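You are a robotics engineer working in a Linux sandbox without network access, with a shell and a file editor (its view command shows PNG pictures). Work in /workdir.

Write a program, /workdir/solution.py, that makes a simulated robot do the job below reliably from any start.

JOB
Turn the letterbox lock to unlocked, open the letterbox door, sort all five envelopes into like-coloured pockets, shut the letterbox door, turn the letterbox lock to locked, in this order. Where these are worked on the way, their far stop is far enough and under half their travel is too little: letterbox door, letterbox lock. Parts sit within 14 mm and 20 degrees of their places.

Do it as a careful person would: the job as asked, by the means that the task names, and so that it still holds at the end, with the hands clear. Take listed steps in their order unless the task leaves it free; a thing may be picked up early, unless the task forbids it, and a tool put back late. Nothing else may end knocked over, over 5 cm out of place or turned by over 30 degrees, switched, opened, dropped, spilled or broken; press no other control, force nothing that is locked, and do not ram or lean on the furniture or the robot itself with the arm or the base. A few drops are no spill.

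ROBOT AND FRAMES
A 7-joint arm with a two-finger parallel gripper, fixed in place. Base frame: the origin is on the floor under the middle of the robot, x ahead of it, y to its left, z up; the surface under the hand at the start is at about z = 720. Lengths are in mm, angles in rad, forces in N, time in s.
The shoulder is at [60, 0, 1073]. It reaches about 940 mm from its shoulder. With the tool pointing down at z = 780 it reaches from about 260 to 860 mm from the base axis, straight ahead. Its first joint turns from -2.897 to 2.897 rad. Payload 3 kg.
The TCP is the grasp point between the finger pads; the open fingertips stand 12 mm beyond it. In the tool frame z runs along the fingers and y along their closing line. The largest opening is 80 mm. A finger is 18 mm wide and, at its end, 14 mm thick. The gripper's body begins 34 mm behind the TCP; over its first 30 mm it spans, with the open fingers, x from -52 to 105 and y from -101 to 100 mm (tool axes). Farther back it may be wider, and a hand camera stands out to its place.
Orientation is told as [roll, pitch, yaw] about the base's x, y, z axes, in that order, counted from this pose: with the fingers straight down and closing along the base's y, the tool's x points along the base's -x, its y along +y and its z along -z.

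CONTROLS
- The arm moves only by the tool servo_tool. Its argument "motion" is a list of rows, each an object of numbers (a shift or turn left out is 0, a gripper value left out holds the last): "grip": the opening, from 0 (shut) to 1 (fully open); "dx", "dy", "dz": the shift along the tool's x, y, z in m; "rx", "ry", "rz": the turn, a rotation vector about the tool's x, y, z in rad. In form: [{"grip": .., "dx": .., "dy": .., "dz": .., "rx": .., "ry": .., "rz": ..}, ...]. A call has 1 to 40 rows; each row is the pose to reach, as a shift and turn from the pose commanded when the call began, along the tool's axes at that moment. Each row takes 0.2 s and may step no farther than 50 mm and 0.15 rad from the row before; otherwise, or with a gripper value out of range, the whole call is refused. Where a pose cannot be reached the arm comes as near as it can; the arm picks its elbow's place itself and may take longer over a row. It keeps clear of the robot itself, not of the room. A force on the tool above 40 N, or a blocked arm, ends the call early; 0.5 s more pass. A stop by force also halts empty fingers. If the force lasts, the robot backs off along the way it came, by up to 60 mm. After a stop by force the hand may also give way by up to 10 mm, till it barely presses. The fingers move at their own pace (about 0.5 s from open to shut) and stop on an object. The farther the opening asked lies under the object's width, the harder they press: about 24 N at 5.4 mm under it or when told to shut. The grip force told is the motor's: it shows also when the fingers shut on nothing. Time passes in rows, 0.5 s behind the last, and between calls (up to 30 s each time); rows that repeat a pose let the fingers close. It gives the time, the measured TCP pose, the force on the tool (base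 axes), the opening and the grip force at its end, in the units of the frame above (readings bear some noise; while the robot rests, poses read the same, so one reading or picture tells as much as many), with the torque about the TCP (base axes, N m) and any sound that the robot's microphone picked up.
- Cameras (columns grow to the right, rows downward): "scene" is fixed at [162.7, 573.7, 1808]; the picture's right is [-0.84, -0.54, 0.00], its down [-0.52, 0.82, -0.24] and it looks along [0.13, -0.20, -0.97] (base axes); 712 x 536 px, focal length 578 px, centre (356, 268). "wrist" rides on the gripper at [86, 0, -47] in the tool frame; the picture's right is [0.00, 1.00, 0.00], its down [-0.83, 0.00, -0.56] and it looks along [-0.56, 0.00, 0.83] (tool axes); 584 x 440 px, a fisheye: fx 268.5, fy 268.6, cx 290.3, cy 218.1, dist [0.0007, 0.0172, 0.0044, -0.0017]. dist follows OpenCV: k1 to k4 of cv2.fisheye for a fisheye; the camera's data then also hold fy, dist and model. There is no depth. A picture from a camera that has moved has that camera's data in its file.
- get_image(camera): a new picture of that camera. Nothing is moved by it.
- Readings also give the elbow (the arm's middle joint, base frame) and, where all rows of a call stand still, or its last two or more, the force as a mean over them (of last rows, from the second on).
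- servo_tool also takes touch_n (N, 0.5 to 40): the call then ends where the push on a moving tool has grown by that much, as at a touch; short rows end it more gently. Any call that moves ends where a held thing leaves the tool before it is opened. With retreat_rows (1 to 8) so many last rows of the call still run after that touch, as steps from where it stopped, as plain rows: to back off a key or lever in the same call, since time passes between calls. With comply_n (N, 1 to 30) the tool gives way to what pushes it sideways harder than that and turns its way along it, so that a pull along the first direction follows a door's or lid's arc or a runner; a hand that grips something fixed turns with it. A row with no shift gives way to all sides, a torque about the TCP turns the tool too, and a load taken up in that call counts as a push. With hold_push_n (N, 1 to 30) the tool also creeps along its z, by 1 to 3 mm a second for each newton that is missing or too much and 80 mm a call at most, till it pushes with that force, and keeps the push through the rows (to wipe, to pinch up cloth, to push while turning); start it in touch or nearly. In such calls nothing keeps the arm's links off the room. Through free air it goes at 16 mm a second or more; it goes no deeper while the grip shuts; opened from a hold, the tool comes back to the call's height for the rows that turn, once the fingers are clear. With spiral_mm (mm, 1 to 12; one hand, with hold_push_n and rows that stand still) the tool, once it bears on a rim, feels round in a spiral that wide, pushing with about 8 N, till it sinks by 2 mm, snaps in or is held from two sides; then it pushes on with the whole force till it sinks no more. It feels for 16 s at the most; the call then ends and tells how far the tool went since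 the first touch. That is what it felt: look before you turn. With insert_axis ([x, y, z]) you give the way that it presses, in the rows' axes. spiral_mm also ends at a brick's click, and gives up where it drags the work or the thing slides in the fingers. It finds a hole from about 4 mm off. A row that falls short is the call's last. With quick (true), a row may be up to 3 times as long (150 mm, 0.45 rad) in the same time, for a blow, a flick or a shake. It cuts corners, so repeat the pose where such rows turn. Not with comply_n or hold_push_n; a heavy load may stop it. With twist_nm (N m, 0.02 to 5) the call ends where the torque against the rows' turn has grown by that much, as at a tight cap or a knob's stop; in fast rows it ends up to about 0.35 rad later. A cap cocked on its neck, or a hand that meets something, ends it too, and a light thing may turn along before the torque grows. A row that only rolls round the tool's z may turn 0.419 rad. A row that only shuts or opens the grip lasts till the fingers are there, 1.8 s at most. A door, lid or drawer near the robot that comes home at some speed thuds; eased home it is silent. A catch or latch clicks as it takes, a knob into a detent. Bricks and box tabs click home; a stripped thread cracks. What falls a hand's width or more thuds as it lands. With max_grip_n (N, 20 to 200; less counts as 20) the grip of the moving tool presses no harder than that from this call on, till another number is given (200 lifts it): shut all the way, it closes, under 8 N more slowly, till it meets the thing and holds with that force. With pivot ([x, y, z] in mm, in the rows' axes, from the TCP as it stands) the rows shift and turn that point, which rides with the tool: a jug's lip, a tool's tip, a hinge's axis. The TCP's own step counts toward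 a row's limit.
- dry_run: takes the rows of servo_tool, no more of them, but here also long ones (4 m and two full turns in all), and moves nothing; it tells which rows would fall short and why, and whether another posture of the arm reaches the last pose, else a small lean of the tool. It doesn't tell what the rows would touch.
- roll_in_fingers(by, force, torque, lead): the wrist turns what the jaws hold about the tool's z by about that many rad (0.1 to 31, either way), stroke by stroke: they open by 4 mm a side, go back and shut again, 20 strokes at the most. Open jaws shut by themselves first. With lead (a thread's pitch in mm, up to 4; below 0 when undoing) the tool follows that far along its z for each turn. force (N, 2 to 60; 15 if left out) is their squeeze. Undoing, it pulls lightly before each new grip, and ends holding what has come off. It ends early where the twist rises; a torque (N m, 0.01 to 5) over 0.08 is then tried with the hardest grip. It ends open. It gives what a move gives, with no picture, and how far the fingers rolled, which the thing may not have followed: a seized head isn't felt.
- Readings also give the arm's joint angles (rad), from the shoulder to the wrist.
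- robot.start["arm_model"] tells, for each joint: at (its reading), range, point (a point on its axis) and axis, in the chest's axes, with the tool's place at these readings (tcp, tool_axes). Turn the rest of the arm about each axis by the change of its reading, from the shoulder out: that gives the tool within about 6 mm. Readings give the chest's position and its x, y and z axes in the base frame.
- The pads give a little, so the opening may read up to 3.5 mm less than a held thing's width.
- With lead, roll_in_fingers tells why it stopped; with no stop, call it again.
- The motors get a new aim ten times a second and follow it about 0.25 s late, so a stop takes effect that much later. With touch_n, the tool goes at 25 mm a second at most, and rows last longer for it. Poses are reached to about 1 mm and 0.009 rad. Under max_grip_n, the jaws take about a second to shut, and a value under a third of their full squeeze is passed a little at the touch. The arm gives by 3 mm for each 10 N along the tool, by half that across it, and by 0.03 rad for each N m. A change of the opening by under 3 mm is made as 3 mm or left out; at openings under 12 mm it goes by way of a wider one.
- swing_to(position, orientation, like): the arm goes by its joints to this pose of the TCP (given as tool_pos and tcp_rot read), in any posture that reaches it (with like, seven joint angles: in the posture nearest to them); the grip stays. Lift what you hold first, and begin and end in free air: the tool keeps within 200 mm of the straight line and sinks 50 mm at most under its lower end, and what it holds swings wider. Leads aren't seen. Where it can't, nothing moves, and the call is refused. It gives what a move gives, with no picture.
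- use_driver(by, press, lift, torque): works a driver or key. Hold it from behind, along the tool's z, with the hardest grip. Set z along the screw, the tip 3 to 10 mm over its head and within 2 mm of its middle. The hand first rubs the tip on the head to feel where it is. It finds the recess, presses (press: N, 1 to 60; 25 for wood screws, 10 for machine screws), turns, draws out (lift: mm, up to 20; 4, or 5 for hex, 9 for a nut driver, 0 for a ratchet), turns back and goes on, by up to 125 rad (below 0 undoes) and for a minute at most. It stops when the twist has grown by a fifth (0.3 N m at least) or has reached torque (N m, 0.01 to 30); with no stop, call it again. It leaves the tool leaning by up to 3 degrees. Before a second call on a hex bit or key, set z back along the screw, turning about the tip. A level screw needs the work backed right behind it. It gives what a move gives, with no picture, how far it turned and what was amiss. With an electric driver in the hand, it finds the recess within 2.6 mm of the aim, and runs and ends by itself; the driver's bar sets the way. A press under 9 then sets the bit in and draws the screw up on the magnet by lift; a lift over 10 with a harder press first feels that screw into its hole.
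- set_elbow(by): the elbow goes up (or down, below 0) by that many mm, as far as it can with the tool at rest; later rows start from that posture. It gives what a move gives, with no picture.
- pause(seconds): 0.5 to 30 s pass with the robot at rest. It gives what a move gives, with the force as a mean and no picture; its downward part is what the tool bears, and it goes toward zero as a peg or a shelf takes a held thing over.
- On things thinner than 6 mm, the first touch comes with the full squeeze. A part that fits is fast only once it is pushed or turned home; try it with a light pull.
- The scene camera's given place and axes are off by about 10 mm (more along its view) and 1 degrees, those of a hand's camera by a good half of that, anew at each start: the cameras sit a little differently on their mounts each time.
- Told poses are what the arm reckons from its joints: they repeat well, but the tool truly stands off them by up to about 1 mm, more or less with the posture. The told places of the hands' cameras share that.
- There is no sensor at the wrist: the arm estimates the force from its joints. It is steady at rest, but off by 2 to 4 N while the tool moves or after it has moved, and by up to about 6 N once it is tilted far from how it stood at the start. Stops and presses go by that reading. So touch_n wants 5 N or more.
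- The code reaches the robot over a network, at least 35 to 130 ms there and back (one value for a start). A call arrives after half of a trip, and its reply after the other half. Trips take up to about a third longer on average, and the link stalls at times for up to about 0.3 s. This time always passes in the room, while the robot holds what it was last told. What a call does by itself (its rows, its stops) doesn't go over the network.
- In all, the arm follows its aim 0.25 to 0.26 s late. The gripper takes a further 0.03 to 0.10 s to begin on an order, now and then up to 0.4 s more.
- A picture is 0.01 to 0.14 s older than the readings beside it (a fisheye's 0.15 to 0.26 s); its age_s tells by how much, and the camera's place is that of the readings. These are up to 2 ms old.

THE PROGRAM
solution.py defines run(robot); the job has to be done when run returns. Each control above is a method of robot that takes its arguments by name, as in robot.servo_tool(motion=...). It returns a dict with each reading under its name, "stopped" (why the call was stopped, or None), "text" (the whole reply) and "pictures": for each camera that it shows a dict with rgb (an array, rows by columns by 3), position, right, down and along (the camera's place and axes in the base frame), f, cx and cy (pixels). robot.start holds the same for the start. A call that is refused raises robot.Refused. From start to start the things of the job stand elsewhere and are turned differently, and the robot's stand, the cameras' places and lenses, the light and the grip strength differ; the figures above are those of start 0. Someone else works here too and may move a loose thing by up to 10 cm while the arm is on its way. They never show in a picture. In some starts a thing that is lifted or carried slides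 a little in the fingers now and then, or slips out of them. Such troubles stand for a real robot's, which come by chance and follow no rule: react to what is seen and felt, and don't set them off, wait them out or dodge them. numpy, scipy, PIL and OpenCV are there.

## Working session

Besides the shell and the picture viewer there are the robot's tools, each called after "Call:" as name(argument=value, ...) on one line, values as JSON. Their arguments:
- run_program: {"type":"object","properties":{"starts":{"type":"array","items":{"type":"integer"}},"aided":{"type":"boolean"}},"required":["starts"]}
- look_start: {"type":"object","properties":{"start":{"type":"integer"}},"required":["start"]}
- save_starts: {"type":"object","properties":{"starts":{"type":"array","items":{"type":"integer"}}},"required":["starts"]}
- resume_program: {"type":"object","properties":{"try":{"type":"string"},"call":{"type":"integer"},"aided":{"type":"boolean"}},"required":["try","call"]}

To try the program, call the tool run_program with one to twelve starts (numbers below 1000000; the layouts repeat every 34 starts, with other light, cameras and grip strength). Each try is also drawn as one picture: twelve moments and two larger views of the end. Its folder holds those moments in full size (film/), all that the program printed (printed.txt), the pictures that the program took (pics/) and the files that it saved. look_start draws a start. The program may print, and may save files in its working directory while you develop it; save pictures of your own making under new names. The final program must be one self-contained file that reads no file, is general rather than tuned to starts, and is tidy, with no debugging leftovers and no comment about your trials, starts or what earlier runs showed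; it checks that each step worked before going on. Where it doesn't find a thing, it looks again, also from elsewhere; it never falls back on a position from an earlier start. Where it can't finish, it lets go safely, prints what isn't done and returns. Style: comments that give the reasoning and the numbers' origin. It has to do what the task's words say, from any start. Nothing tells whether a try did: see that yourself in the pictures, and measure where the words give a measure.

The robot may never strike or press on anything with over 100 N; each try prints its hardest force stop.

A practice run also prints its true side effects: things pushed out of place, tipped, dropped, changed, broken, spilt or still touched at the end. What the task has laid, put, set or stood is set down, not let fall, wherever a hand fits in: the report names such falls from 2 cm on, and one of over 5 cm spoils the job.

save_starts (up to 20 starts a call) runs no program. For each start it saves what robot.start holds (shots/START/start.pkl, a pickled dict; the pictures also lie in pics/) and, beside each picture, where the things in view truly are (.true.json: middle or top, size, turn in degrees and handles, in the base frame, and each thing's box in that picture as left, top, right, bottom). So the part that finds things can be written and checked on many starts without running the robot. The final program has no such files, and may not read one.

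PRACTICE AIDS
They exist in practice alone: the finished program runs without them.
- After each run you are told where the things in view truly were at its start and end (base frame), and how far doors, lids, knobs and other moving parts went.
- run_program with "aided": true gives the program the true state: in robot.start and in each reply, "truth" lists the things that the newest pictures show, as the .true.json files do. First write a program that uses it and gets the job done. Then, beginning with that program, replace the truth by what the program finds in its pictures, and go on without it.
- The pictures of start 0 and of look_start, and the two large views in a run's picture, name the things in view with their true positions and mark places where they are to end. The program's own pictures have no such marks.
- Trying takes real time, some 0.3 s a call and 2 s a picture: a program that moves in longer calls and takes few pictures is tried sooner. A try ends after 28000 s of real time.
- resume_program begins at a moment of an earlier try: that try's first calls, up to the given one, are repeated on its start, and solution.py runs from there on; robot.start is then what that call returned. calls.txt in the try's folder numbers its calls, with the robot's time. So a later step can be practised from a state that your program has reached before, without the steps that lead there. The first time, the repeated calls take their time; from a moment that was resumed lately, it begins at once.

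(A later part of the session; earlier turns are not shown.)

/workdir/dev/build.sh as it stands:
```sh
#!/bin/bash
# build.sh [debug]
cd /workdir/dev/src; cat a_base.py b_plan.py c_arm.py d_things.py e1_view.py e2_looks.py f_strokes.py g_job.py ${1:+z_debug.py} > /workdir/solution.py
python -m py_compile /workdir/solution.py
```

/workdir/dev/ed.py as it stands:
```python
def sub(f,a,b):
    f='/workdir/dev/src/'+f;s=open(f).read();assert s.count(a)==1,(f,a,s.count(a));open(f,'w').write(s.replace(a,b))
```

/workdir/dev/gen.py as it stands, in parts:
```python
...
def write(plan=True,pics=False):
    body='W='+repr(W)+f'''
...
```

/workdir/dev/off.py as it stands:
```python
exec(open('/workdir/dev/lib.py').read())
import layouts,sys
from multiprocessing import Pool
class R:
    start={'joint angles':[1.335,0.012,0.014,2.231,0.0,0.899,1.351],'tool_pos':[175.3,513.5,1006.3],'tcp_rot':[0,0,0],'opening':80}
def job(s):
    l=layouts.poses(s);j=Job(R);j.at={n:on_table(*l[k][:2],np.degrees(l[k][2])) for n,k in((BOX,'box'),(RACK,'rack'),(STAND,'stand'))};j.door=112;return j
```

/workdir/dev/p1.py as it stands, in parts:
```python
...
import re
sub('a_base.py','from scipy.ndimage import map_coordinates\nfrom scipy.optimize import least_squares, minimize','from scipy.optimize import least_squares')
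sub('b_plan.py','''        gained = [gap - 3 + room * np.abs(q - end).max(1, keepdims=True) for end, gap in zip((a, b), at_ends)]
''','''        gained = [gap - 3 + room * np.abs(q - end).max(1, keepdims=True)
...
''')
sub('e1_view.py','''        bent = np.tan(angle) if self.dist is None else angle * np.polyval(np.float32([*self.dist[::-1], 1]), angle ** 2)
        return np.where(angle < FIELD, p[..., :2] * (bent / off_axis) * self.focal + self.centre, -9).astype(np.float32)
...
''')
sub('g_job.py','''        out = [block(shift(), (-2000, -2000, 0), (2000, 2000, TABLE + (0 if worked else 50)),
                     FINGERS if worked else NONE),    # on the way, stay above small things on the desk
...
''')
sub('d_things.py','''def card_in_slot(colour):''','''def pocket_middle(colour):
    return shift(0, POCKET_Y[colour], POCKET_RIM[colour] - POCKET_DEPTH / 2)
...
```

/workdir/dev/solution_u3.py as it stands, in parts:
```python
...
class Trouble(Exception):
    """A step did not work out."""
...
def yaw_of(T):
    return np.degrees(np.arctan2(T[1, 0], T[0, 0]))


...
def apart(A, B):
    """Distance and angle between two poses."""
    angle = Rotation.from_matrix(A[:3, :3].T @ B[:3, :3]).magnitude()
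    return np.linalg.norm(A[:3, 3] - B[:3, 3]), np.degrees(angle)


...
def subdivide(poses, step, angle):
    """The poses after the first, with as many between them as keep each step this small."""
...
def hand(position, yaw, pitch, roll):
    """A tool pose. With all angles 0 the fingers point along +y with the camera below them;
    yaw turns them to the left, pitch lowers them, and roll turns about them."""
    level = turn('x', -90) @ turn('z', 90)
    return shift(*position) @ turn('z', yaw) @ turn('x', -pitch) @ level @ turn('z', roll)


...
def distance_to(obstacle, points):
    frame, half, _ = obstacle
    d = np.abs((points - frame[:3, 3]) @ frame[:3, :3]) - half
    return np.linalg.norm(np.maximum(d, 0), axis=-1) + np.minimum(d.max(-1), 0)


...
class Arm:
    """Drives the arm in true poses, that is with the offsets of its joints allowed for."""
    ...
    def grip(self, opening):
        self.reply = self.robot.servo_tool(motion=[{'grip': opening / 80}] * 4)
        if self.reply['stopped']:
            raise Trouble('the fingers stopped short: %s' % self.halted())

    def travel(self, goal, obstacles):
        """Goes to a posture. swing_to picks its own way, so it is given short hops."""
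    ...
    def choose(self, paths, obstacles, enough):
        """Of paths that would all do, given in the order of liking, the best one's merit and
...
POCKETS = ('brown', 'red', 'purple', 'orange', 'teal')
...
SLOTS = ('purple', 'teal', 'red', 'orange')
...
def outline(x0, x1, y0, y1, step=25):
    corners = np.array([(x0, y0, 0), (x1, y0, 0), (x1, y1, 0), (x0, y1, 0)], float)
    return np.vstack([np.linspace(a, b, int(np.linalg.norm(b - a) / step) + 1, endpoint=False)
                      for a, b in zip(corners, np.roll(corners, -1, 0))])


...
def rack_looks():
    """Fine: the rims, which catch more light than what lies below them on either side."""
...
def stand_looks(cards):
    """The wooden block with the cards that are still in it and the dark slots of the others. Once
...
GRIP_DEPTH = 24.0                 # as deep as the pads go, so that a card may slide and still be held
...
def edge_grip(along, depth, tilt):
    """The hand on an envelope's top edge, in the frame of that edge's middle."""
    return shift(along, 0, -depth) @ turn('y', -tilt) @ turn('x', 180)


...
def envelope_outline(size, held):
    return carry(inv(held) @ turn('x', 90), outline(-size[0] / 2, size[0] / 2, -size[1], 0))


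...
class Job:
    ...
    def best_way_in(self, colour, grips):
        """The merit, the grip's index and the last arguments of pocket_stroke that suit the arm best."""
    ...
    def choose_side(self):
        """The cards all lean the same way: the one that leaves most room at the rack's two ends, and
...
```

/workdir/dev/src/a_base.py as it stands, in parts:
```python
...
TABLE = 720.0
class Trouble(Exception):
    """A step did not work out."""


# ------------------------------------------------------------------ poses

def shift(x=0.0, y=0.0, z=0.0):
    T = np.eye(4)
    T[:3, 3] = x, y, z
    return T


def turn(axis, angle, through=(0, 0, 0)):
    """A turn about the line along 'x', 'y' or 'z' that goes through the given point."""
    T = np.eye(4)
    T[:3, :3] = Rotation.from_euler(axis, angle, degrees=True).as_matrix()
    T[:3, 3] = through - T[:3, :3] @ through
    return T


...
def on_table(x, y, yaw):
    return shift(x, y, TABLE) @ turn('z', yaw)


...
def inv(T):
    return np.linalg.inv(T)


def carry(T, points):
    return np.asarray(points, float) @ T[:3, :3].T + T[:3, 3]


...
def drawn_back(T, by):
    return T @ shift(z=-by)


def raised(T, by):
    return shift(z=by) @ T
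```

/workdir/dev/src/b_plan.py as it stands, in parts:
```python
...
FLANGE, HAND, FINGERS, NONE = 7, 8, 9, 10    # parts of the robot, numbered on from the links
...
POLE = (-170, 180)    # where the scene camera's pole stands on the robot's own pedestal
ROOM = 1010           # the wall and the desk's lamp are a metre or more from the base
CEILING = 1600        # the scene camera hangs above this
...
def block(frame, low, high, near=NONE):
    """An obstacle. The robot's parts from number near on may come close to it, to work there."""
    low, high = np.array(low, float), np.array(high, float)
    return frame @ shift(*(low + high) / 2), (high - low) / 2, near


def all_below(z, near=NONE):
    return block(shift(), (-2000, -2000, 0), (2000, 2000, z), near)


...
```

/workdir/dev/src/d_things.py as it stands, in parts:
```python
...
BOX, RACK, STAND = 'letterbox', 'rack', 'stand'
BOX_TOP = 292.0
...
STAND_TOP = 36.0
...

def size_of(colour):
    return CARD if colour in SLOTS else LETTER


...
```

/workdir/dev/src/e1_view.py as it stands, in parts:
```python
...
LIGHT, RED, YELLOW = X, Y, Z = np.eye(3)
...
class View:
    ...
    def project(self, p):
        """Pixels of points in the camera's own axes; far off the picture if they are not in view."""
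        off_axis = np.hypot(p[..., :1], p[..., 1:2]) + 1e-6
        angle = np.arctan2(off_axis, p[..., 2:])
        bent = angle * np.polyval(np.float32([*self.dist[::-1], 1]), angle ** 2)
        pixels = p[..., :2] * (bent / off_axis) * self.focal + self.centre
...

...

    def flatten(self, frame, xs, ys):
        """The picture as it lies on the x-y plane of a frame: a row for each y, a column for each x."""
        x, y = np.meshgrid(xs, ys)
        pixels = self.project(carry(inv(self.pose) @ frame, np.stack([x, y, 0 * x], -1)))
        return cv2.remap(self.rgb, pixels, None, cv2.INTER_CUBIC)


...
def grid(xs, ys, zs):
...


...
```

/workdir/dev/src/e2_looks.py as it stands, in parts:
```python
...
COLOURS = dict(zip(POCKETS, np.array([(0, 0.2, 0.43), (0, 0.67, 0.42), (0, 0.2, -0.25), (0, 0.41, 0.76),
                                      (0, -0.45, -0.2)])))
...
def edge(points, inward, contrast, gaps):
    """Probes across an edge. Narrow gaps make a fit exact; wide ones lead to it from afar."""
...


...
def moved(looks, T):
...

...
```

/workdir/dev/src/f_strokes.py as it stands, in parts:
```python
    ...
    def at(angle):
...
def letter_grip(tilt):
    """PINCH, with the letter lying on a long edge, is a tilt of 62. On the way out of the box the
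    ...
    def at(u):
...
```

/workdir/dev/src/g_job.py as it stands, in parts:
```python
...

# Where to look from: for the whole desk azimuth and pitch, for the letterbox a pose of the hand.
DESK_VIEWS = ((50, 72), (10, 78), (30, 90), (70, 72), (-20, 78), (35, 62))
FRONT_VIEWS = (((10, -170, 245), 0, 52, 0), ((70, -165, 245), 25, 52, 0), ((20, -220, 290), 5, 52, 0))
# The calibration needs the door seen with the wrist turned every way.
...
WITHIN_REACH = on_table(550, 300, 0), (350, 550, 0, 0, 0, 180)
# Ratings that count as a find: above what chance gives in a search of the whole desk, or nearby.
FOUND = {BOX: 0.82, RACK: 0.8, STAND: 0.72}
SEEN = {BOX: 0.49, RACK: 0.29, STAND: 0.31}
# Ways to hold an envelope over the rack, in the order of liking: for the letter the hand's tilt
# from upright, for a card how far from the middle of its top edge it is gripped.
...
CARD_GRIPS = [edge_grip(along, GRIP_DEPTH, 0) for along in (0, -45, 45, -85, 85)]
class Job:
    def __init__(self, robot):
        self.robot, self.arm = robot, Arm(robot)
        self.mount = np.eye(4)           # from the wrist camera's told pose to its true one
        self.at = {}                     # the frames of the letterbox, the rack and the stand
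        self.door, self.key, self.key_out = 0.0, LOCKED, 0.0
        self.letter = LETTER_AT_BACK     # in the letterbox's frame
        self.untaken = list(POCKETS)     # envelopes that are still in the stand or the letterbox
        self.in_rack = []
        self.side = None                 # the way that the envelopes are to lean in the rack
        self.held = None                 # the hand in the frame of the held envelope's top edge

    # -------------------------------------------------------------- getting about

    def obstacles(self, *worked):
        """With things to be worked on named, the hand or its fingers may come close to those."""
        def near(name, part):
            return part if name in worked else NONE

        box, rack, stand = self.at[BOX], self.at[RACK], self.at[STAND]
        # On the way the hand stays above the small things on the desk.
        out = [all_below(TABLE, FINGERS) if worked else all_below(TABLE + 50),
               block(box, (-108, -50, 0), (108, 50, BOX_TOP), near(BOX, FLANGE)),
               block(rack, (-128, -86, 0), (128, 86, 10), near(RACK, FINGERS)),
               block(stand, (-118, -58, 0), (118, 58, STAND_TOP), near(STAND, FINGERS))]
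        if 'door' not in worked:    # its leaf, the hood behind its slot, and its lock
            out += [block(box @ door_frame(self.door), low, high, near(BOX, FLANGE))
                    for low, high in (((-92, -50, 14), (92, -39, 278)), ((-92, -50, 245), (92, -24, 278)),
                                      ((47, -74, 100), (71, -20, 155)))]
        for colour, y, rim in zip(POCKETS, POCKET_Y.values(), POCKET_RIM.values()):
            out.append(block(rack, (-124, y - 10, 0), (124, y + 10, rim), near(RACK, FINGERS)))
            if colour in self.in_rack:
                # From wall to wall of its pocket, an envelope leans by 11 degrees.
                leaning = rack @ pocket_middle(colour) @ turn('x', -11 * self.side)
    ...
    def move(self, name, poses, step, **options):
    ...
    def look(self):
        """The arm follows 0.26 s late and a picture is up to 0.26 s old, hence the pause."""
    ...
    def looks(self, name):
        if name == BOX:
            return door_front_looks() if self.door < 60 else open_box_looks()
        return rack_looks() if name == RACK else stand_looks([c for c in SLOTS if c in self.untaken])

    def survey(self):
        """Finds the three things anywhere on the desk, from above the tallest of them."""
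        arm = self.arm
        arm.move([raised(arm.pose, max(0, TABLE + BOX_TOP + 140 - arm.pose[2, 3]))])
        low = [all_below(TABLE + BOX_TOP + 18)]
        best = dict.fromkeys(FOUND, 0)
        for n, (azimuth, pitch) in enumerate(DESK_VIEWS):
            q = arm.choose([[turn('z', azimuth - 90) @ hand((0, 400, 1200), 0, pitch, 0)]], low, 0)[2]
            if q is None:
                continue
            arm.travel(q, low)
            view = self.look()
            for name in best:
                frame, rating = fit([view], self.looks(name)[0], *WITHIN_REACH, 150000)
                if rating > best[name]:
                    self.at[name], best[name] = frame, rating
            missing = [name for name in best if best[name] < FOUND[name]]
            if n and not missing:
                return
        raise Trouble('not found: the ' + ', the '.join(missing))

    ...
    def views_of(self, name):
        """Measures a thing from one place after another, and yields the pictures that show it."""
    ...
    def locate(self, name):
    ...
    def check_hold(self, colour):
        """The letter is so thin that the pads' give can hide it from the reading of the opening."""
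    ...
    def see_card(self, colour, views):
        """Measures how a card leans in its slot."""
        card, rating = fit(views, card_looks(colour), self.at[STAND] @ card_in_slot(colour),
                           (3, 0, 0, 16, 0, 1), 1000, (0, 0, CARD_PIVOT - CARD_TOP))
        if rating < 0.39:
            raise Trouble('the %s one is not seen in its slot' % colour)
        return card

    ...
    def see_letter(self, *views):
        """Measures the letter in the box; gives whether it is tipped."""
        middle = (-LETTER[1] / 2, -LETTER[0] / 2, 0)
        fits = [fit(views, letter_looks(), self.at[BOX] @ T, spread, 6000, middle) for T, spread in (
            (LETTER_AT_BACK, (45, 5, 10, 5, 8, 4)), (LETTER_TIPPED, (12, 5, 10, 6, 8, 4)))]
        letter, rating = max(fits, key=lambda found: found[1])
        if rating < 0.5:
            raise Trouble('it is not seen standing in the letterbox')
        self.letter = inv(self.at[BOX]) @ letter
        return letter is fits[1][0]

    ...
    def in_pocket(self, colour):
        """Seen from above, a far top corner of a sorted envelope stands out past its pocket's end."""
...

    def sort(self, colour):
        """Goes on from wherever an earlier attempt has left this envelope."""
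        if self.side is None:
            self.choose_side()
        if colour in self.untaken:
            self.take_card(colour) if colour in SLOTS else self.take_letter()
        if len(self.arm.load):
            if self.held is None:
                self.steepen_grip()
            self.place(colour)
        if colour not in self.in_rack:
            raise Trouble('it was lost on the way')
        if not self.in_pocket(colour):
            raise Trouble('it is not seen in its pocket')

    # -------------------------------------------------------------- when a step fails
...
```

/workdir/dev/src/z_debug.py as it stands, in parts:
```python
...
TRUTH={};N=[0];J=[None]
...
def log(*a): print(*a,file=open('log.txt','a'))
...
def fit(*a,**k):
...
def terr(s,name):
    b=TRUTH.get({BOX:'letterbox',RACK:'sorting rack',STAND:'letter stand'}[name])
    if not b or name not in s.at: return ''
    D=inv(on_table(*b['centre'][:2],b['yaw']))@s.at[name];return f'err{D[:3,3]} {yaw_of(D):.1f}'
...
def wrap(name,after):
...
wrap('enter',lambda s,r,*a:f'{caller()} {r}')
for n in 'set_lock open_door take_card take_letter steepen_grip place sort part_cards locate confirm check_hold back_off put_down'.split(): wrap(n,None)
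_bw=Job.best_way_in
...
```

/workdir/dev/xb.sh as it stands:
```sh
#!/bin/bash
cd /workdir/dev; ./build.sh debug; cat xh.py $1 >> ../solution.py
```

View /workdir/dev/m1.png

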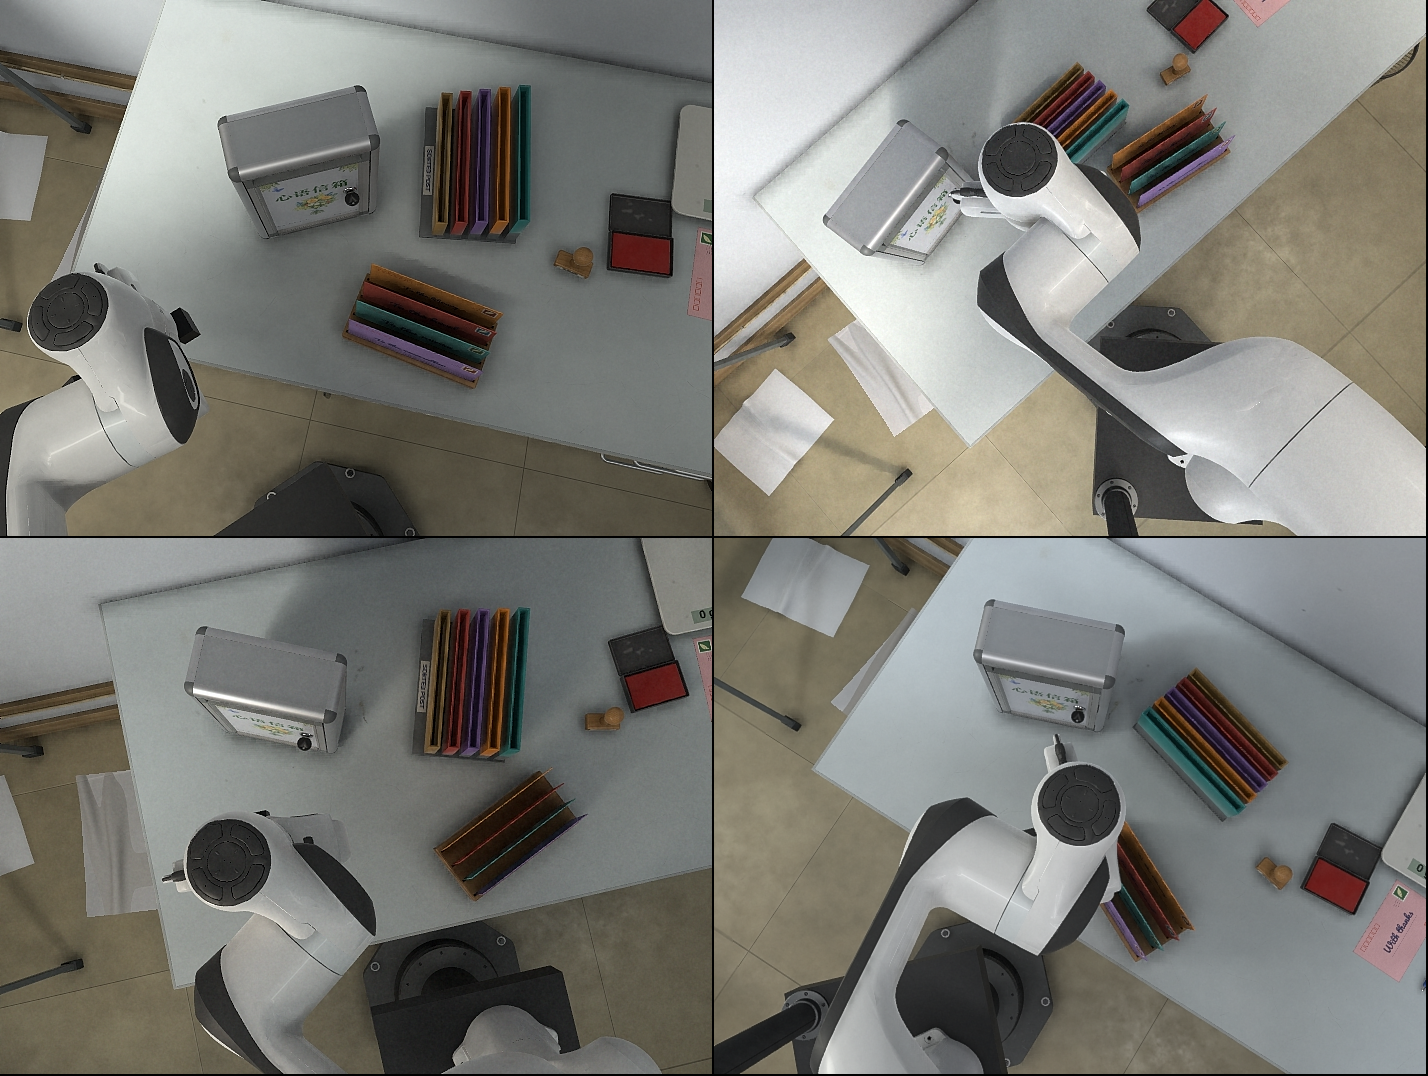

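View /workdir/runs/050_start120/film.png

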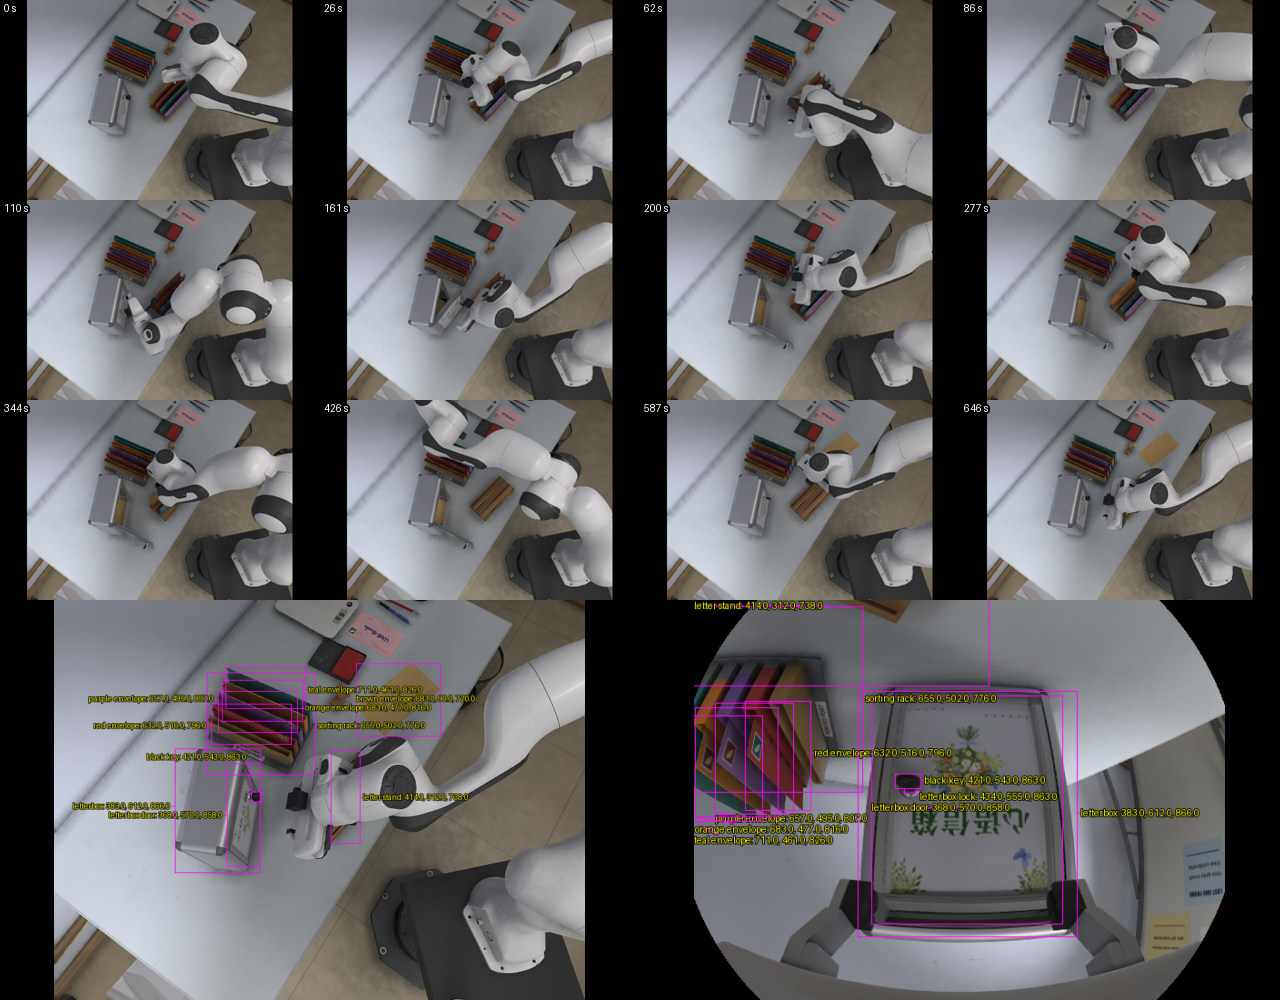

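```bash
cd /workdir/dev
PYTHONPATH=. python - <<'E'
from ed import sub
sub('a_base.py','''    """A step did not work out."""
''','''    """A step did not work out."""


class Missing(Trouble):
    """An envelope is not where it should be."""
''')
sub('b_plan.py','''ROOM = 1010 ''','''PEDESTAL = (-215, -145, 0), (180, 240, 740)
ROOM = 1010 ''')
sub('d_things.py','''

def size_of(colour):''','''
# An envelope that has fallen on the desk: x along its length, from its middle.
# The desk's near edge: x along it, y inward.
FALLEN, BRINK = 'fallen envelope', 'edge of the desk'


def size_of(colour):''')
sub('e1_view.py','''    def flatten(self''','''    def blank(self, obstacle):
        """Rubs a known thing out of the picture, so that it is not taken for another."""
        frame, half, _ = obstacle
        pixels = self.project(carry(inv(self.pose) @ frame, grid(*np.linspace(-half, half, 6).T)))
        pixels = pixels[pixels[:, 0] != -9].astype(np.int32)
        if len(pixels):
            cv2.fillConvexPoly(self.tones, cv2.convexHull(pixels), (np.nan,) * 3)

    def flatten(self''')
open('src/e2_looks.py','a').write('''

def fallen_looks(colour):
    """An envelope that lies flat, by its four edges against the desk."""
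    half = np.array(size_of(colour)) / 2

    def edges(gaps):
        long = edge(grid(np.linspace(-90, 90, 5), half[1], 1), -Y, 0.8 * COLOURS[colour], gaps)
        short = edge(grid(half[0], (-35, 0, 35), 1), -X, 0.8 * COLOURS[colour], gaps)
        return np.vstack([moved(looks, turn('z', a)) for looks in (long, short) for a in (0, 180)])

    return edges((14,)), edges((1.5, 5))


def brink_looks():
    """The desk's top is lighter than the floor beyond its edge."""
    return edge(grid(np.arange(-300, 301, 25), 0, 0), Y, 0.4 * LIGHT, (3, 8, 20))
''')
open('src/f_strokes.py','a').write('''

def dragging_stroke(start, goal, yaw):
    """Slides an envelope between two places, given in the frame of the desk's edge, with both
    fingertips: they grip paper better than the desk does. They press 20 mm inward of its middle."""
    end = shift(*goal[:3, 3] + (0, 20, 13)) @ turn('z', yaw) @ turn('x', 180)
    begin = start @ inv(goal) @ end
    return [raised(begin, 130), begin, end, raised(end, 130)]


def lifting_strokes(colour, place, held):
    """The ways for a level hand to come down beside the desk and take an envelope by its faces,
    with this grip, at a corner that sticks out by enough for the fingers."""
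    long_edge = shift(0, -size_of(colour)[1] / 2, 1) @ turn('x', 90)
    grips = [place @ turn('z', a) @ long_edge @ turn('z', b) @ held for a in (0, 180) for b in (0, 180)]
    return [[raised(drawn_back(T, 60), 190), drawn_back(T, 60), T, raised(T, 190)]
            for T in grips if T[1, 3] < -30]
''')
sub('g_job.py','''        out = [all_below(TABLE, FINGERS) if worked else all_below(TABLE + 50),
               block(box, (-108, -50, 0), (108, 50, BOX_TOP), near(BOX, FLANGE)),
               block(rack, (-128, -86, 0), (128, 86, 10), near(RACK, FINGERS)),
               block(stand, (-118, -58, 0), (118, 58, STAND_TOP), near(STAND, FINGERS))]
''','''        out = [all_below(TABLE, FINGERS) if worked else all_below(TABLE + 50)]
        if BRINK in worked:    # the desk, the handles of its drawers, and the robot's pedestal
            out = [block(self.at[BRINK], (-2000, 0, -TABLE), (2000, 2000, 0)),
                   block(self.at[BRINK], (-2000, -20, -TABLE), (2000, 0, -70)), block(shift(), *PEDESTAL)]
        out += [block(box, (-108, -50, 0), (108, 50, BOX_TOP), near(BOX, FLANGE)),
                block(rack, (-128, -86, 0), (128, 86, 10), near(RACK, FINGERS)),
                block(stand, (-118, -58, 0), (118, 58, STAND_TOP), near(STAND, FINGERS))]
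''')
E
cat > r1.py <<'E'
exec(open('off.py').read())
def one(a):
    s,d,colour,held=a
    j=job(s);j.side=-1;j.untaken=[];j.in_rack=[];j.at[BRINK]=turn('z',-45 if s<32 else -90)@on_table(0,d,0)
    o=f'{s} d{d} {colour} {held[0,3]:.0f}\n';t=time.time()
    for yaw in(0,30,60,90,120,150):
        o+=f'{yaw:4d}:'
        for x in range(-500,501,100):
            S=[j.at[BRINK]@np.array(p) for p in lifting_strokes(colour,shift(x,20)@turn('z',yaw),held)]
            o+=f' {j.arm.choose(S,j.obstacles(BRINK),9)[0]:4.1f}' if S else '    -'
        o+='\n'
    return o+f'{time.time()-t:.0f}s'
for o in Pool(8).map(one,[(18,d,c,h) for d in(340,420) for c,h in(('red',CARD_GRIPS[3]),('red',CARD_GRIPS[4]),('brown',letter_grip(20)))]+[(32,310,'brown',letter_grip(20)),(32,310,'red',CARD_GRIPS[4])]): print(o)
E
nproc; OMP_NUM_THREADS=1 python r1.py
```

```text
2
18 d340 red -85
   0:    -    -    -    -    -    -    -    -    -    -    -
  30:  3.5  0.0  0.0  0.0  0.0  0.0  0.0  2.0  3.5  3.5  3.2
  60:  0.0  0.0  0.0  0.0  0.0  0.0  0.0  0.0  0.0  0.0  0.0
  90:  0.0  0.0  0.0  0.0  0.0  0.0  0.0  0.0  0.0  0.0  0.0
 120:  0.0  0.0  0.0  0.0  0.0  0.0  0.0  0.0  0.0  0.0  0.0
 150:  3.3  3.6  0.0  0.0  0.0  0.0  0.0  0.0  0.0  3.4  3.6
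41s
18 d340 red 85
   0:    -    -    -    -    -    -    -    -    -    -    -
  30:  3.4  0.0  0.0  0.0  0.0  0.0  0.0  0.0  3.5  3.7  3.7
  60:  0.0  0.0  0.0  0.0  0.0  0.0  0.0  4.2  4.2  4.2  3.5
  90:  2.9  0.0  0.0  3.0  3.0  0.0  3.0  3.0  3.0  0.0  2.6
 120:  0.0  2.7  4.2  0.0  0.0  0.0  0.0  0.0  0.0  0.0  3.4
 150:  3.3  3.7  0.0  0.0  0.0  0.0  0.0  0.0  0.0  3.3  3.6
43s
18 d340 brown -106
   0:    -    -    -    -    -    -    -    -    -    -    -
  30:  3.9  0.0  0.0  0.0  0.0  0.0  0.0  0.0  0.0  4.0  3.7
  60:  0.0  0.0  0.0  0.0  0.0  0.0  0.0  3.9  4.2  4.1  3.6
  90:  0.0  0.0  0.0  0.0  0.0  0.0  0.0  0.0  0.0  0.0  0.0
 120:  0.0  3.6  3.1  0.0  0.0  0.0  0.0  0.0  0.0  0.0  3.8
 150:  3.0  0.0  0.0  0.0  0.0  0.0  0.0  0.0  3.7  4.1  4.2
40s
18 d420 red -85
   0:    -    -    -    -    -    -    -    -    -    -    -
  30:  3.4  2.6  0.0  0.0  0.0  0.0  0.0  0.0  3.5  3.2  0.0
  60:  0.0  0.0  0.0  0.0  0.0  0.0  0.0  0.0  0.0  0.0  0.0
  90:  0.0  0.0  0.0  0.0  0.0  0.0  0.0  0.0  0.0  0.0  0.0
 120:  0.0  0.0  0.0  0.0  0.0  0.0  0.0  0.0  0.0  0.0  0.0
 150:  3.6  3.7  3.0  0.0  0.0  0.0  0.0  0.0  0.0  3.4  3.6
40s
18 d420 red 85
   0:    -    -    -    -    -    -    -    -    -    -    -
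  30:  3.3  2.6  0.0  0.0  0.0  0.0  0.0  0.0  3.6  3.7  3.7
  60:  0.0  0.0  0.0  0.0  0.0  0.0  3.7  4.2  4.2  4.2  2.9
  90:  0.0  0.0  2.8  3.0  3.1  3.0  3.1  3.0  3.0  2.8  3.0
 120:  0.0  2.8  4.2  4.2  0.0  0.0  0.0  0.0  0.0  0.0  3.3
 150:  3.7  3.7  3.1  0.0  0.0  0.0  0.0  0.0  0.0  3.5  3.6
43s
18 d420 brown -106
   0:    -    -    -    -    -    -    -    -    -    -    -
  30:  4.2  3.7  0.0  0.0  0.0  0.0  0.0  0.0  0.0  4.0  3.6
  60:  0.0  0.0  0.0  0.0  0.0  0.0  0.0  3.9  4.1  3.8  0.0
  90:  0.0  0.0  0.0  0.0  0.0  0.0  0.0  0.0  0.0  0.0  0.0
 120:  0.0  3.9  4.1  0.0  0.0  0.0  0.0  0.0  0.0  0.0  3.9
 150:  3.9  0.0  0.0  0.0  0.0  0.0  0.0  0.0  3.7  4.1  4.2
39s
32 d310 brown -106
   0:    -    -    -    -    -    -    -    -    -    -    -
  30:  4.2  4.2  0.0  0.0  0.0  0.0  0.0  0.0  3.7  4.0  3.6
  60:  3.8  0.0  0.0  0.0  0.0  0.0  0.0  4.0  4.1  4.0  0.0
  90:  0.0  0.0  0.0  0.0  0.0  0.0  0.0  0.0  0.0  0.0  0.0
 120:  3.9  4.1  4.1  0.0  0.0  0.0  0.0  0.0  0.0  3.0  4.0
 150:  4.2  4.2  0.0  0.0  0.0  0.0  0.0  0.0  4.0  4.1  4.1
40s
32 d310 red 85
   0:    -    -    -    -    -    -    -    -    -    -    -
  30:  3.7  3.3  0.0  0.0  0.0  0.0  0.0  0.0  3.7  3.7  3.7
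  60:  0.0  0.0  0.0  0.0  0.0  0.0  0.0  3.8  4.2  4.2  0.0
  90:  2.5  0.0  3.0  3.1  0.0  0.0  3.0  3.0  3.0  0.0  2.5
 120:  0.0  4.2  4.0  0.0  0.0  0.0  0.0  0.0  0.0  0.0  3.5
 150:  3.8  3.8  0.0  0.0  0.0  0.0  0.0  0.0  0.0  3.5  3.5
43s
```

```bash
cd /workdir/dev; cat > r2.py <<'E'
exec(open('off.py').read())
def one(s):
    j=job(s);j.choose_side();o=f'{s:2d} side{j.side:2d}'
    for c in('red','teal','brown'):
        order=POCKETS[1:]+POCKETS[:1];j.in_rack=list(order[:order.index(c)]);j.untaken=list(order[order.index(c)+1:]);e=size_of(c)[0]/2
        o+=f' |{c}'+''.join(f' {j.best_way_in(c,[edge_grip(*g)])[0]:4.1f}' for g in((e-20,24,0),(e-12,14,0),(e-12,14,-20),(12-e,14,20)))
    return o
for o in Pool(2).map(one,range(0,34,2)): print(o)
E
time OMP_NUM_THREADS=1 timeout 570 python r2.py
```

```text
 0 side-1 |red  4.3  4.3  4.1  4.0 |teal  3.4  3.4  3.7  3.6 |brown  3.7  3.5  3.8  3.6
 2 side-1 |red  4.1  4.3  3.5  4.0 |teal  0.0  0.0  0.0  0.0 |brown  3.7  3.5  3.8  3.7
 4 side-1 |red  4.3  4.3  3.7  4.1 |teal  3.4  3.8  3.7  3.5 |brown  3.7  3.5  3.3  3.6
 6 side-1 |red  4.1  4.2  3.5  3.4 |teal  0.0  0.0  0.0  2.4 |brown  3.5  3.5  3.4  3.8
 8 side-1 |red  4.1  4.3  4.2  4.3 |teal  3.6  3.8  3.6  3.6 |brown  3.6  3.4  3.7  3.3
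10 side-1 |red  4.2  4.4  3.3  4.0 |teal  3.5  3.8  3.7  3.5 |brown  3.7  3.5  3.7  3.6
12 side-1 |red  4.2  4.3  3.6  4.1 |teal  3.4  3.8  3.7  3.5 |brown  3.6  3.4  3.8  3.3
14 side-1 |red  4.3  4.4  4.2  4.0 |teal  3.5  3.8  3.7  3.5 |brown  3.7  3.5  3.7  3.6
16 side-1 |red  4.1  4.2  4.2  4.2 |teal  3.6  3.8  3.6  3.7 |brown  0.0  2.4  2.9  0.0
18 side-1 |red  3.1  3.2  3.8  3.5 |teal  3.5  3.8  3.7  3.4 |brown  0.0  0.0  3.3  0.0
20 side-1 |red  4.1  4.4  3.6  3.6 |teal  3.5  3.9  3.7  3.5 |brown  3.7  3.5  3.7  3.6
22 side-1 |red  4.2  4.3  3.9  4.1 |teal  3.4  3.8  3.7  3.5 |brown  3.4  3.4  3.8  3.3
24 side-1 |red  3.9  4.1  3.8  3.8 |teal  3.4  3.8  3.7  3.6 |brown  3.7  3.5  3.8  3.7
26 side 1 |red  3.4  3.8  3.6  3.7 |teal  3.6  4.0  3.8  4.0 |brown  0.0  0.0  1.4  2.4
28 side 1 |red  3.4  3.7  3.6  3.7 |teal  3.6  3.9  3.8  3.9 |brown  0.0  0.0  0.0  2.2
30 side-1 |red  3.8  4.0  3.7  3.7 |teal  3.6  3.8  3.6  3.6 |brown  3.6  3.4  3.8  3.3
32 side-1 |red  4.3  4.3  4.3  4.1 |teal  3.4  3.8  3.6  3.4 |brown  3.0  3.4  3.3  3.2
real	1m29.154s
user	2m23.206s
sys	0m5.636s
```

```bash
cd /workdir/dev; PYTHONPATH=. python - <<'E'
from ed import sub
sub('g_job.py','''# Where to look from: for the whole desk azimuth and pitch, for the letterbox a pose of the hand.
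DESK_VIEWS = ((50, 72), (10, 78), (30, 90), (70, 72), (-20, 78), (35, 62))
''','''# Where to look from: for the desk azimuth, pitch and roll, for the letterbox a pose of the hand.
DESK_VIEWS = ((50, 72, 0), (10, 78, 0), (30, 90, 0), (70, 72, 0), (-20, 78, 0), (35, 62, 0))
BRINK_VIEWS = ((30, 80, 180), (5, 80, 180), (30, 100, 0))
''')
sub('g_job.py','''FOUND = {BOX: 0.82, RACK: 0.8, STAND: 0.72}
SEEN = {BOX: 0.49, RACK: 0.29, STAND: 0.31}
''','''FOUND = {BOX: 0.82, RACK: 0.8, STAND: 0.72, FALLEN: 0.6, BRINK: 0.6}
SEEN = {BOX: 0.49, RACK: 0.29, STAND: 0.31, FALLEN: 0.5}
''')
sub('g_job.py','''        self.held = None                 # the hand in the frame of the held envelope's top edge
''','''        self.held = None                 # the hand in the frame of the held envelope's top edge
        self.fallen = None               # the colour of the envelope that is looked for on the desk
''')
sub('g_job.py','''        return rack_looks() if name == RACK else stand_looks([c for c in SLOTS if c in self.untaken])

''','''        if name == STAND:
            return stand_looks([c for c in SLOTS if c in self.untaken])
        return rack_looks() if name == RACK else fallen_looks(self.fallen)

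    def desk_views(self, places, obstacles):
        for azimuth, pitch, roll in places:
            pose = turn('z', azimuth - 90) @ hand((0, 400, 1200), 0, pitch, roll)
            q = self.arm.choose([[pose]], obstacles, 0)[2]
            if q is not None:
                self.arm.travel(q, obstacles)
                yield self.look()

''')
sub('g_job.py','''        low = [all_below(TABLE + BOX_TOP + 18)]
        best = dict.fromkeys(FOUND, 0)
        for n, (azimuth, pitch) in enumerate(DESK_VIEWS):
            q = arm.choose([[turn('z', azimuth - 90) @ hand((0, 400, 1200), 0, pitch, 0)]], low, 0)[2]
            if q is None:
                continue
            arm.travel(q, low)
            view = self.look()
''','''        missing = best = dict.fromkeys((BOX, RACK, STAND), 0)
        for n, view in enumerate(self.desk_views(DESK_VIEWS, [all_below(TABLE + BOX_TOP + 18)])):
''')
sub('g_job.py',"raise Trouble('the %s one is not seen in its slot' % colour)","raise Missing('the %s one is not seen in its slot' % colour)")
sub('g_job.py',"raise Trouble('it is not seen standing in the letterbox')","raise Missing('it is not seen standing in the letterbox')")
sub('g_job.py','''    def sort(self, colour):
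        """Goes on from wherever an earlier attempt has left this envelope."""
        if self.side is None:
            self.choose_side()
        if colour in self.untaken:''','''    def deliver(self, colour):
        """Goes on from wherever an earlier attempt has left this envelope."""
        if colour in self.untaken:''')
sub('g_job.py','''            raise Trouble('it was lost on the way')
        if not self.in_pocket(colour):
            raise Trouble('it is not seen in its pocket')
''','''            raise Missing('it was lost on the way')
        if not self.in_pocket(colour):
            raise Missing('it is not seen in its pocket')

    def sort(self, colour):
        if self.side is None:
            self.choose_side()
        try:
            self.deliver(colour)
        except Missing:
            if not self.find_fallen(colour):
                raise
            self.pick_up(colour)
            self.deliver(colour)

    # -------------------------------------------------------------- an envelope that has fallen

    def find_fallen(self, colour):
        """Gives whether this envelope is seen lying on the desk."""
        self.fallen = colour
        for view in self.desk_views(DESK_VIEWS, self.obstacles()):
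            for thing in self.obstacles()[1:]:
                view.blank(thing)
            self.at[FALLEN], rating = fit([view], self.looks(FALLEN)[0], *WITHIN_REACH, 150000)
            if rating > FOUND[FALLEN] and next(self.views_of(FALLEN), None):
                self.untaken, self.in_rack = ([c for c in these if c != colour]
                                              for these in (self.untaken, self.in_rack))
                return True
        return False

    def find_brink(self):
        """Somewhere between the robot and the things, to its front or its front left."""
        for view in self.desk_views(BRINK_VIEWS, self.obstacles()):
            self.at[BRINK], rating = fit([view], brink_looks(), turn('z', -60) @ on_table(0, 380, 0),
                                         (0, 150, 0, 0, 0, 45), 10000, (0, -380, 0))
            if rating > FOUND[BRINK]:
                return
        raise Trouble('the %s is not seen' % BRINK)

    def best_lift(self, place, grips):
        """The grip, stroke and posture to take the fallen envelope with from this place, if any."""
        ways = [(held, self.at[BRINK] @ np.array(stroke))
                for held in grips for stroke in lifting_strokes(self.fallen, place, held)]
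        merit, i, q = self.arm.choose([stroke for _, stroke in ways], self.obstacles(BRINK), 2.8)
        return (*ways[i], q) if merit > 2.2 else None

    def drag(self, start, grips):
        """To the nearest place where it can be lifted, with its middle 22 mm short of the edge. The
        desk is only known to go as far left as the letterbox stands."""
        brink, things = self.at[BRINK], self.obstacles()[1:]
        x, y = np.array(size_of(self.fallen)) / 2 - 5
        goals = [shift(along, 22) @ turn('z', yaw) for yaw in range(0, 360, 30)
                 for along in np.arange((inv(brink) @ self.at[BOX])[0, 3], 550, 40)]
        for goal in sorted(goals, key=lambda T: np.dot(apart(start, T), (1, 2))):
            swept = np.vstack([carry(brink @ T, outline(-x, x, -y, y))
                               for T in subdivide([start, goal], 15, 8)])
            if min(distance_to(thing, swept).min() for thing in things) > 0 and self.best_lift(goal, grips):
                strokes = [brink @ np.array(dragging_stroke(start, goal, yaw)) for yaw in range(0, 360, 45)]
                _, i, q = self.arm.choose(strokes, self.obstacles('desk'), 3.6)
                if q is not None:
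                    break
        else:
            raise Trouble('it has fallen where it can not be slid to the %s' % BRINK)
        arm, (above, begin, end, off) = self.arm, strokes[i]
        arm.grip(30)
        arm.travel(q, self.obstacles())
        if arm.move([raised(begin, 8)], 12, touch_n=8):
            raise Trouble('the fingers came down on something')
        arm.move([raised(begin, -4)], 1, touch_n=6)
        arm.move([end], 6, hold_push_n=7)
        arm.move([off], 12)

    def pick_up(self, colour):
        """It is too thin to be gripped off the desk, so it is first slid part way over the edge."""
        arm = self.arm
        self.find_brink()
        end = size_of(colour)[0] / 2
        grips = [edge_grip(end - 20, GRIP_DEPTH, 0), edge_grip(end - 12, 14, -20), edge_grip(12 - end, 14, 20)]
        grips = [held for held in grips if self.best_way_in(colour, [held])[0] > 1]
        for _ in range(3):
            place = inv(self.at[BRINK]) @ self.at[FALLEN]
            way = self.best_lift(place, grips)
            if way:
                break
            self.drag(place, grips)
            self.locate(FALLEN)
        else:
            raise Trouble('it has fallen and does not follow the fingers')
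        held, stroke, q = way
        arm.grip(44)
        arm.travel(q, self.obstacles())
        if arm.move(stroke[1:3], 10, touch_n=12):
            raise Trouble('the fingers came down on something')
        arm.grip(0)
        arm.move(stroke[3:], 10)
        self.check_hold(colour)
        self.held, arm.load = held, envelope_outline(size_of(colour), held)
''')
sub('g_job.py','''        arm.move([off], 12)
''','''        arm.move([off], 12)
        self.at[FALLEN] = brink @ goal
''')
# debug
sub('z_debug.py',"""    b=TRUTH.get({BOX:'letterbox',RACK:'sorting rack',STAND:'letter stand'}[name])
""","""    b=TRUTH.get({BOX:'letterbox',RACK:'sorting rack',STAND:'letter stand',FALLEN:f'{s.fallen} envelope'}.get(name))
""")
sub('z_debug.py',"for n in 'set_lock open_door","""wrap('find_fallen',lambda s,r,*a:f"{r} {terr(s,FALLEN)} {[TRUTH.get(a[0]+' envelope',{}).get(k) for k in('centre','yaw','tilt')]}")
wrap('find_brink',lambda s,r:f'd {-inv(s.at[BRINK])[1,3]:.1f} yaw {yaw_of(s.at[BRINK]):.1f}')
wrap('drag',lambda s,r,p,g:f'from {p[:2,3]} {yaw_of(p):.0f} to {(inv(s.at[BRINK])@s.at[FALLEN])[:2,3]} {yaw_of(inv(s.at[BRINK])@s.at[FALLEN]):.0f}')
wrap('pick_up',lambda s,r,*a:f'held {s.held[:3,3]} op {s.arm.opening}')
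for n in 'set_lock open_door""")
E
sed -i 's/^            return Trouble/XX/' src/g_job.py; ./build.sh debug; ls ../runs | grep -E '^04[237]'; for s in 54 56 57 60 62; do echo $s; grep -n 'look' ../runs/043_start$s/log.txt | grep -E 'seeopendoor|takeletter' | head -4 | cut -c1-100; done; grep -c . ../runs/043_start54/calls.txt
```

```text
042_start25
042_start40
042_start43
042_start44
042_start45
042_start47
042_start48
042_start49
042_start50
042_start51
042_start52
042_start53
043_start54
043_start55
043_start56
043_start57
043_start58
043_start59
043_start60
043_start61
043_start62
043_start63
043_start64
043_start65
047_start108
54
53:look v17_opendoor-swingdoor-seeopendoor-viewsof t221 op79.6 box[335.0, 687.0, 866.0] -54.0 0 door
110:look v34_takeletter-locate-viewsof t457 op80.0 box[335.0, 687.0, 866.0] -54.0 0 door 112.0 lock 
116:look v35_takeletter t468 op80.0 box[335.0, 687.0, 866.0] -54.0 0 door 112.0 lock 88.9
118:look v36_takeletter t489 op80.0 box[335.0, 688.0, 866.0] -55.0 0 door 111.5 lock 88.9
56
54:look v18_opendoor-swingdoor-seeopendoor-viewsof t206 op80.0 box[412.0, 652.0, 866.0] -23.0 0 door
111:look v35_takeletter-locate-viewsof t429 op80.0 box[412.0, 652.0, 866.0] -23.0 0 door 112.0 lock 
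117:look v36_takeletter t435 op80.0 box[412.0, 652.0, 866.0] -23.0 0 door 112.0 lock 86.3
119:look v37_takeletter t454 op80.0 box[412.0, 652.0, 866.0] -23.0 0 door 111.9 lock 86.3
57
54:look v18_opendoor-swingdoor-seeopendoor-viewsof t208 op79.9 box[408.0, 707.0, 866.0] -45.0 0 door
111:look v35_takeletter-locate-viewsof t447 op79.9 box[408.0, 707.0, 866.0] -45.0 0 door 111.6 lock 
117:look v36_takeletter t462 op79.9 box[408.0, 707.0, 866.0] -45.0 0 door 111.6 lock 88.2
119:look v37_takeletter t482 op79.9 box[407.0, 707.0, 866.0] -45.0 0 door 111.6 lock 88.2
60
54:look v18_opendoor-swingdoor-seeopendoor-viewsof t231 op79.8 box[410.0, 701.0, 866.0] -69.0 0 door
111:look v35_takeletter-locate-viewsof t517 op80.0 box[410.0, 701.0, 866.0] -69.0 0 door 112.0 lock 
117:look v36_takeletter t532 op80.0 box[410.0, 701.0, 866.0] -69.0 0 door 112.0 lock 89.8
119:look v37_takeletter t552 op80.0 box[410.0, 701.0, 866.0] -69.0 0 door 112.0 lock 89.8
62
54:look v18_opendoor-swingdoor-seeopendoor-viewsof t235 op80.0 box[425.0, 531.0, 866.0] -49.0 0 door
111:look v35_takeletter-locate-viewsof t497 op80.0 box[425.0, 531.0, 866.0] -49.0 0 door 112.0 lock 
117:look v36_takeletter t517 op80.0 box[425.0, 531.0, 866.0] -49.0 0 door 112.0 lock 89.6
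119:look v37_takeletter t536 op80.0 box[421.0, 534.0, 866.0] -51.0 0 door 111.1 lock 89.6
412
```

```bash
cd /workdir/dev; cat > xinj.py <<'E'

# ---- practice only: lets an envelope go in a swing, to rehearse picking it up
_sw=Arm.swing;DROP={'teal','brown'};CUR=[None]
_dl=Job.deliver
def dl(s,c): CUR[0]=c;return _dl(s,c)
Job.deliver=dl
def sw(s,q):
    r=_sw(s,q)
    if len(s.load) and CUR[0] in DROP and int(abs(s.joints).sum()*1000)%3==0:
        DROP.discard(CUR[0]);s.grip(40);s.robot.pause(seconds=2);s.grip(0);s.load=();s.robot.get_image(camera='scene')
        log('DROPPED',CUR[0],s.pose[:3,3],[TRUTH[CUR[0]+' envelope'].get(k) for k in('centre','yaw','tilt')]);raise Trouble('it slipped out of the fingers')
    return r
Arm.swing=sw
E
./build.sh debug; echo built
```

```text
built
```

Call:
run_program(starts=[120], aided=true)

```text
start 120: the program ran to its end; ended at 680 s after 398 calls; force stops 0; side effects: none; picture: runs/056_start120/film.png
truly, at the start (base frame, mm): letterbox lock middle [437.0, 553.0, 863.0], turned to 0.0 degrees (shut 0.0, open 90.0); letterbox door middle [371.0, 567.0, 858.0], turned to 0.0 degrees (shut 0.0, open 112.0); sorting rack middle [655.0, 502.0, 776.0], turned -127.0 degrees; red envelope middle [428.0, 322.0, 781.0], turned -54.0 degrees; purple envelope middle [376.0, 284.0, 781.0], turned -54.0 degrees; orange envelope middle [454.0, 340.0, 781.0], turned -54.0 degrees; teal envelope middle [402.0, 303.0, 781.0], turned -54.0 degrees; black key middle [424.0, 540.0, 863.0], turned 72.0 degrees; letter stand middle [413.0, 310.0, 738.0], turned -54.0 degrees; letterbox middle [385.0, 610.0, 866.0], turned -18.0 degrees
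truly, at the end (base frame, mm): letterbox lock middle [433.0, 554.0, 863.0], turned to 1.4 degrees (shut 0.0, open 90.0); letterbox door middle [368.0, 570.0, 858.0], turned to 0.1 degrees (shut 0.0, open 112.0); sorting rack middle [655.0, 502.0, 776.0], turned -127.0 degrees; brown envelope middle [608.0, 539.0, 791.0], turned 53.0 degrees; red envelope middle [632.0, 515.0, 797.0], turned -127.0 degrees; purple envelope middle [658.0, 496.0, 807.0], turned -127.0 degrees; orange envelope middle [686.0, 481.0, 816.0], turned -127.0 degrees; teal envelope middle [709.0, 458.0, 826.0], turned -127.0 degrees; black key middle [420.0, 542.0, 863.0], turned 69.0 degrees; letterbox middle [383.0, 612.0, 866.0], turned -19.0 degrees; letter stand middle [414.0, 311.0, 738.0], turned -54.0 degrees
truly, parts that move: letterbox lock turns from 0 (shut) to 90 (open) degrees: 0 at the start, 0 to 88 on the way, 1.4 at the end; letterbox door turns from 0 (shut) to 112 (open) degrees: 0 at the start, 0 to 112 on the way, 0.1 at the end; letter scale tare button slides from 0 (shut) to 2 (open) mm: -0 at the start, -0 to -0 on the way, -0 at the end
```

```bash
cd /workdir/dev; python rep.py 056; grep -n -E 'FALLEN|fallen|brink|drag|pick|Missing' ../runs/056_start120/log.txt | cut -c1-200 | head -30; ./xb.sh xinj.py; tail -5 ../solution.py
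```

```text
056_start120 |let q0.63 mv6 e[1.5,3.8,1.4,0.9] |rac q0.46 mv3 e[1.5,1.8,0.0,0.6] |sta q0.46 mv3 e[3.5,1.5,0.0,0.4] _key0.87 card0.59 cket0.78 door0.85 keys 1.0 88.7 88.8 88.3 88.3 1.2
     | calibrate err[-0.1 1.2 0.1] -0.5 mount[-1.9 -3.1 -5.4] offs[ 0. 0.1 0.2 -0.1 0.2 0.1 0. ] | END t680 op79.7 box[383.0, 612.0, 866.0] -19.0 0 door 0.1 lock 1.4 cpu 70 |  corner[ -0.3 -93.5 222.8] err[ 0.8 -1.6 0.7] tilt 109 lean 18.7 slew 32.6
    if len(s.load) and CUR[0] in DROP and int(abs(s.joints).sum()*1000)%3==0:
        DROP.discard(CUR[0]);s.grip(40);s.robot.pause(seconds=2);s.grip(0);s.load=();s.robot.get_image(camera='scene')
        log('DROPPED',CUR[0],s.pose[:3,3],[TRUTH[CUR[0]+' envelope'].get(k) for k in('centre','yaw','tilt')]);raise Trouble('it slipped out of the fingers')
    return r
Arm.swing=sw
```

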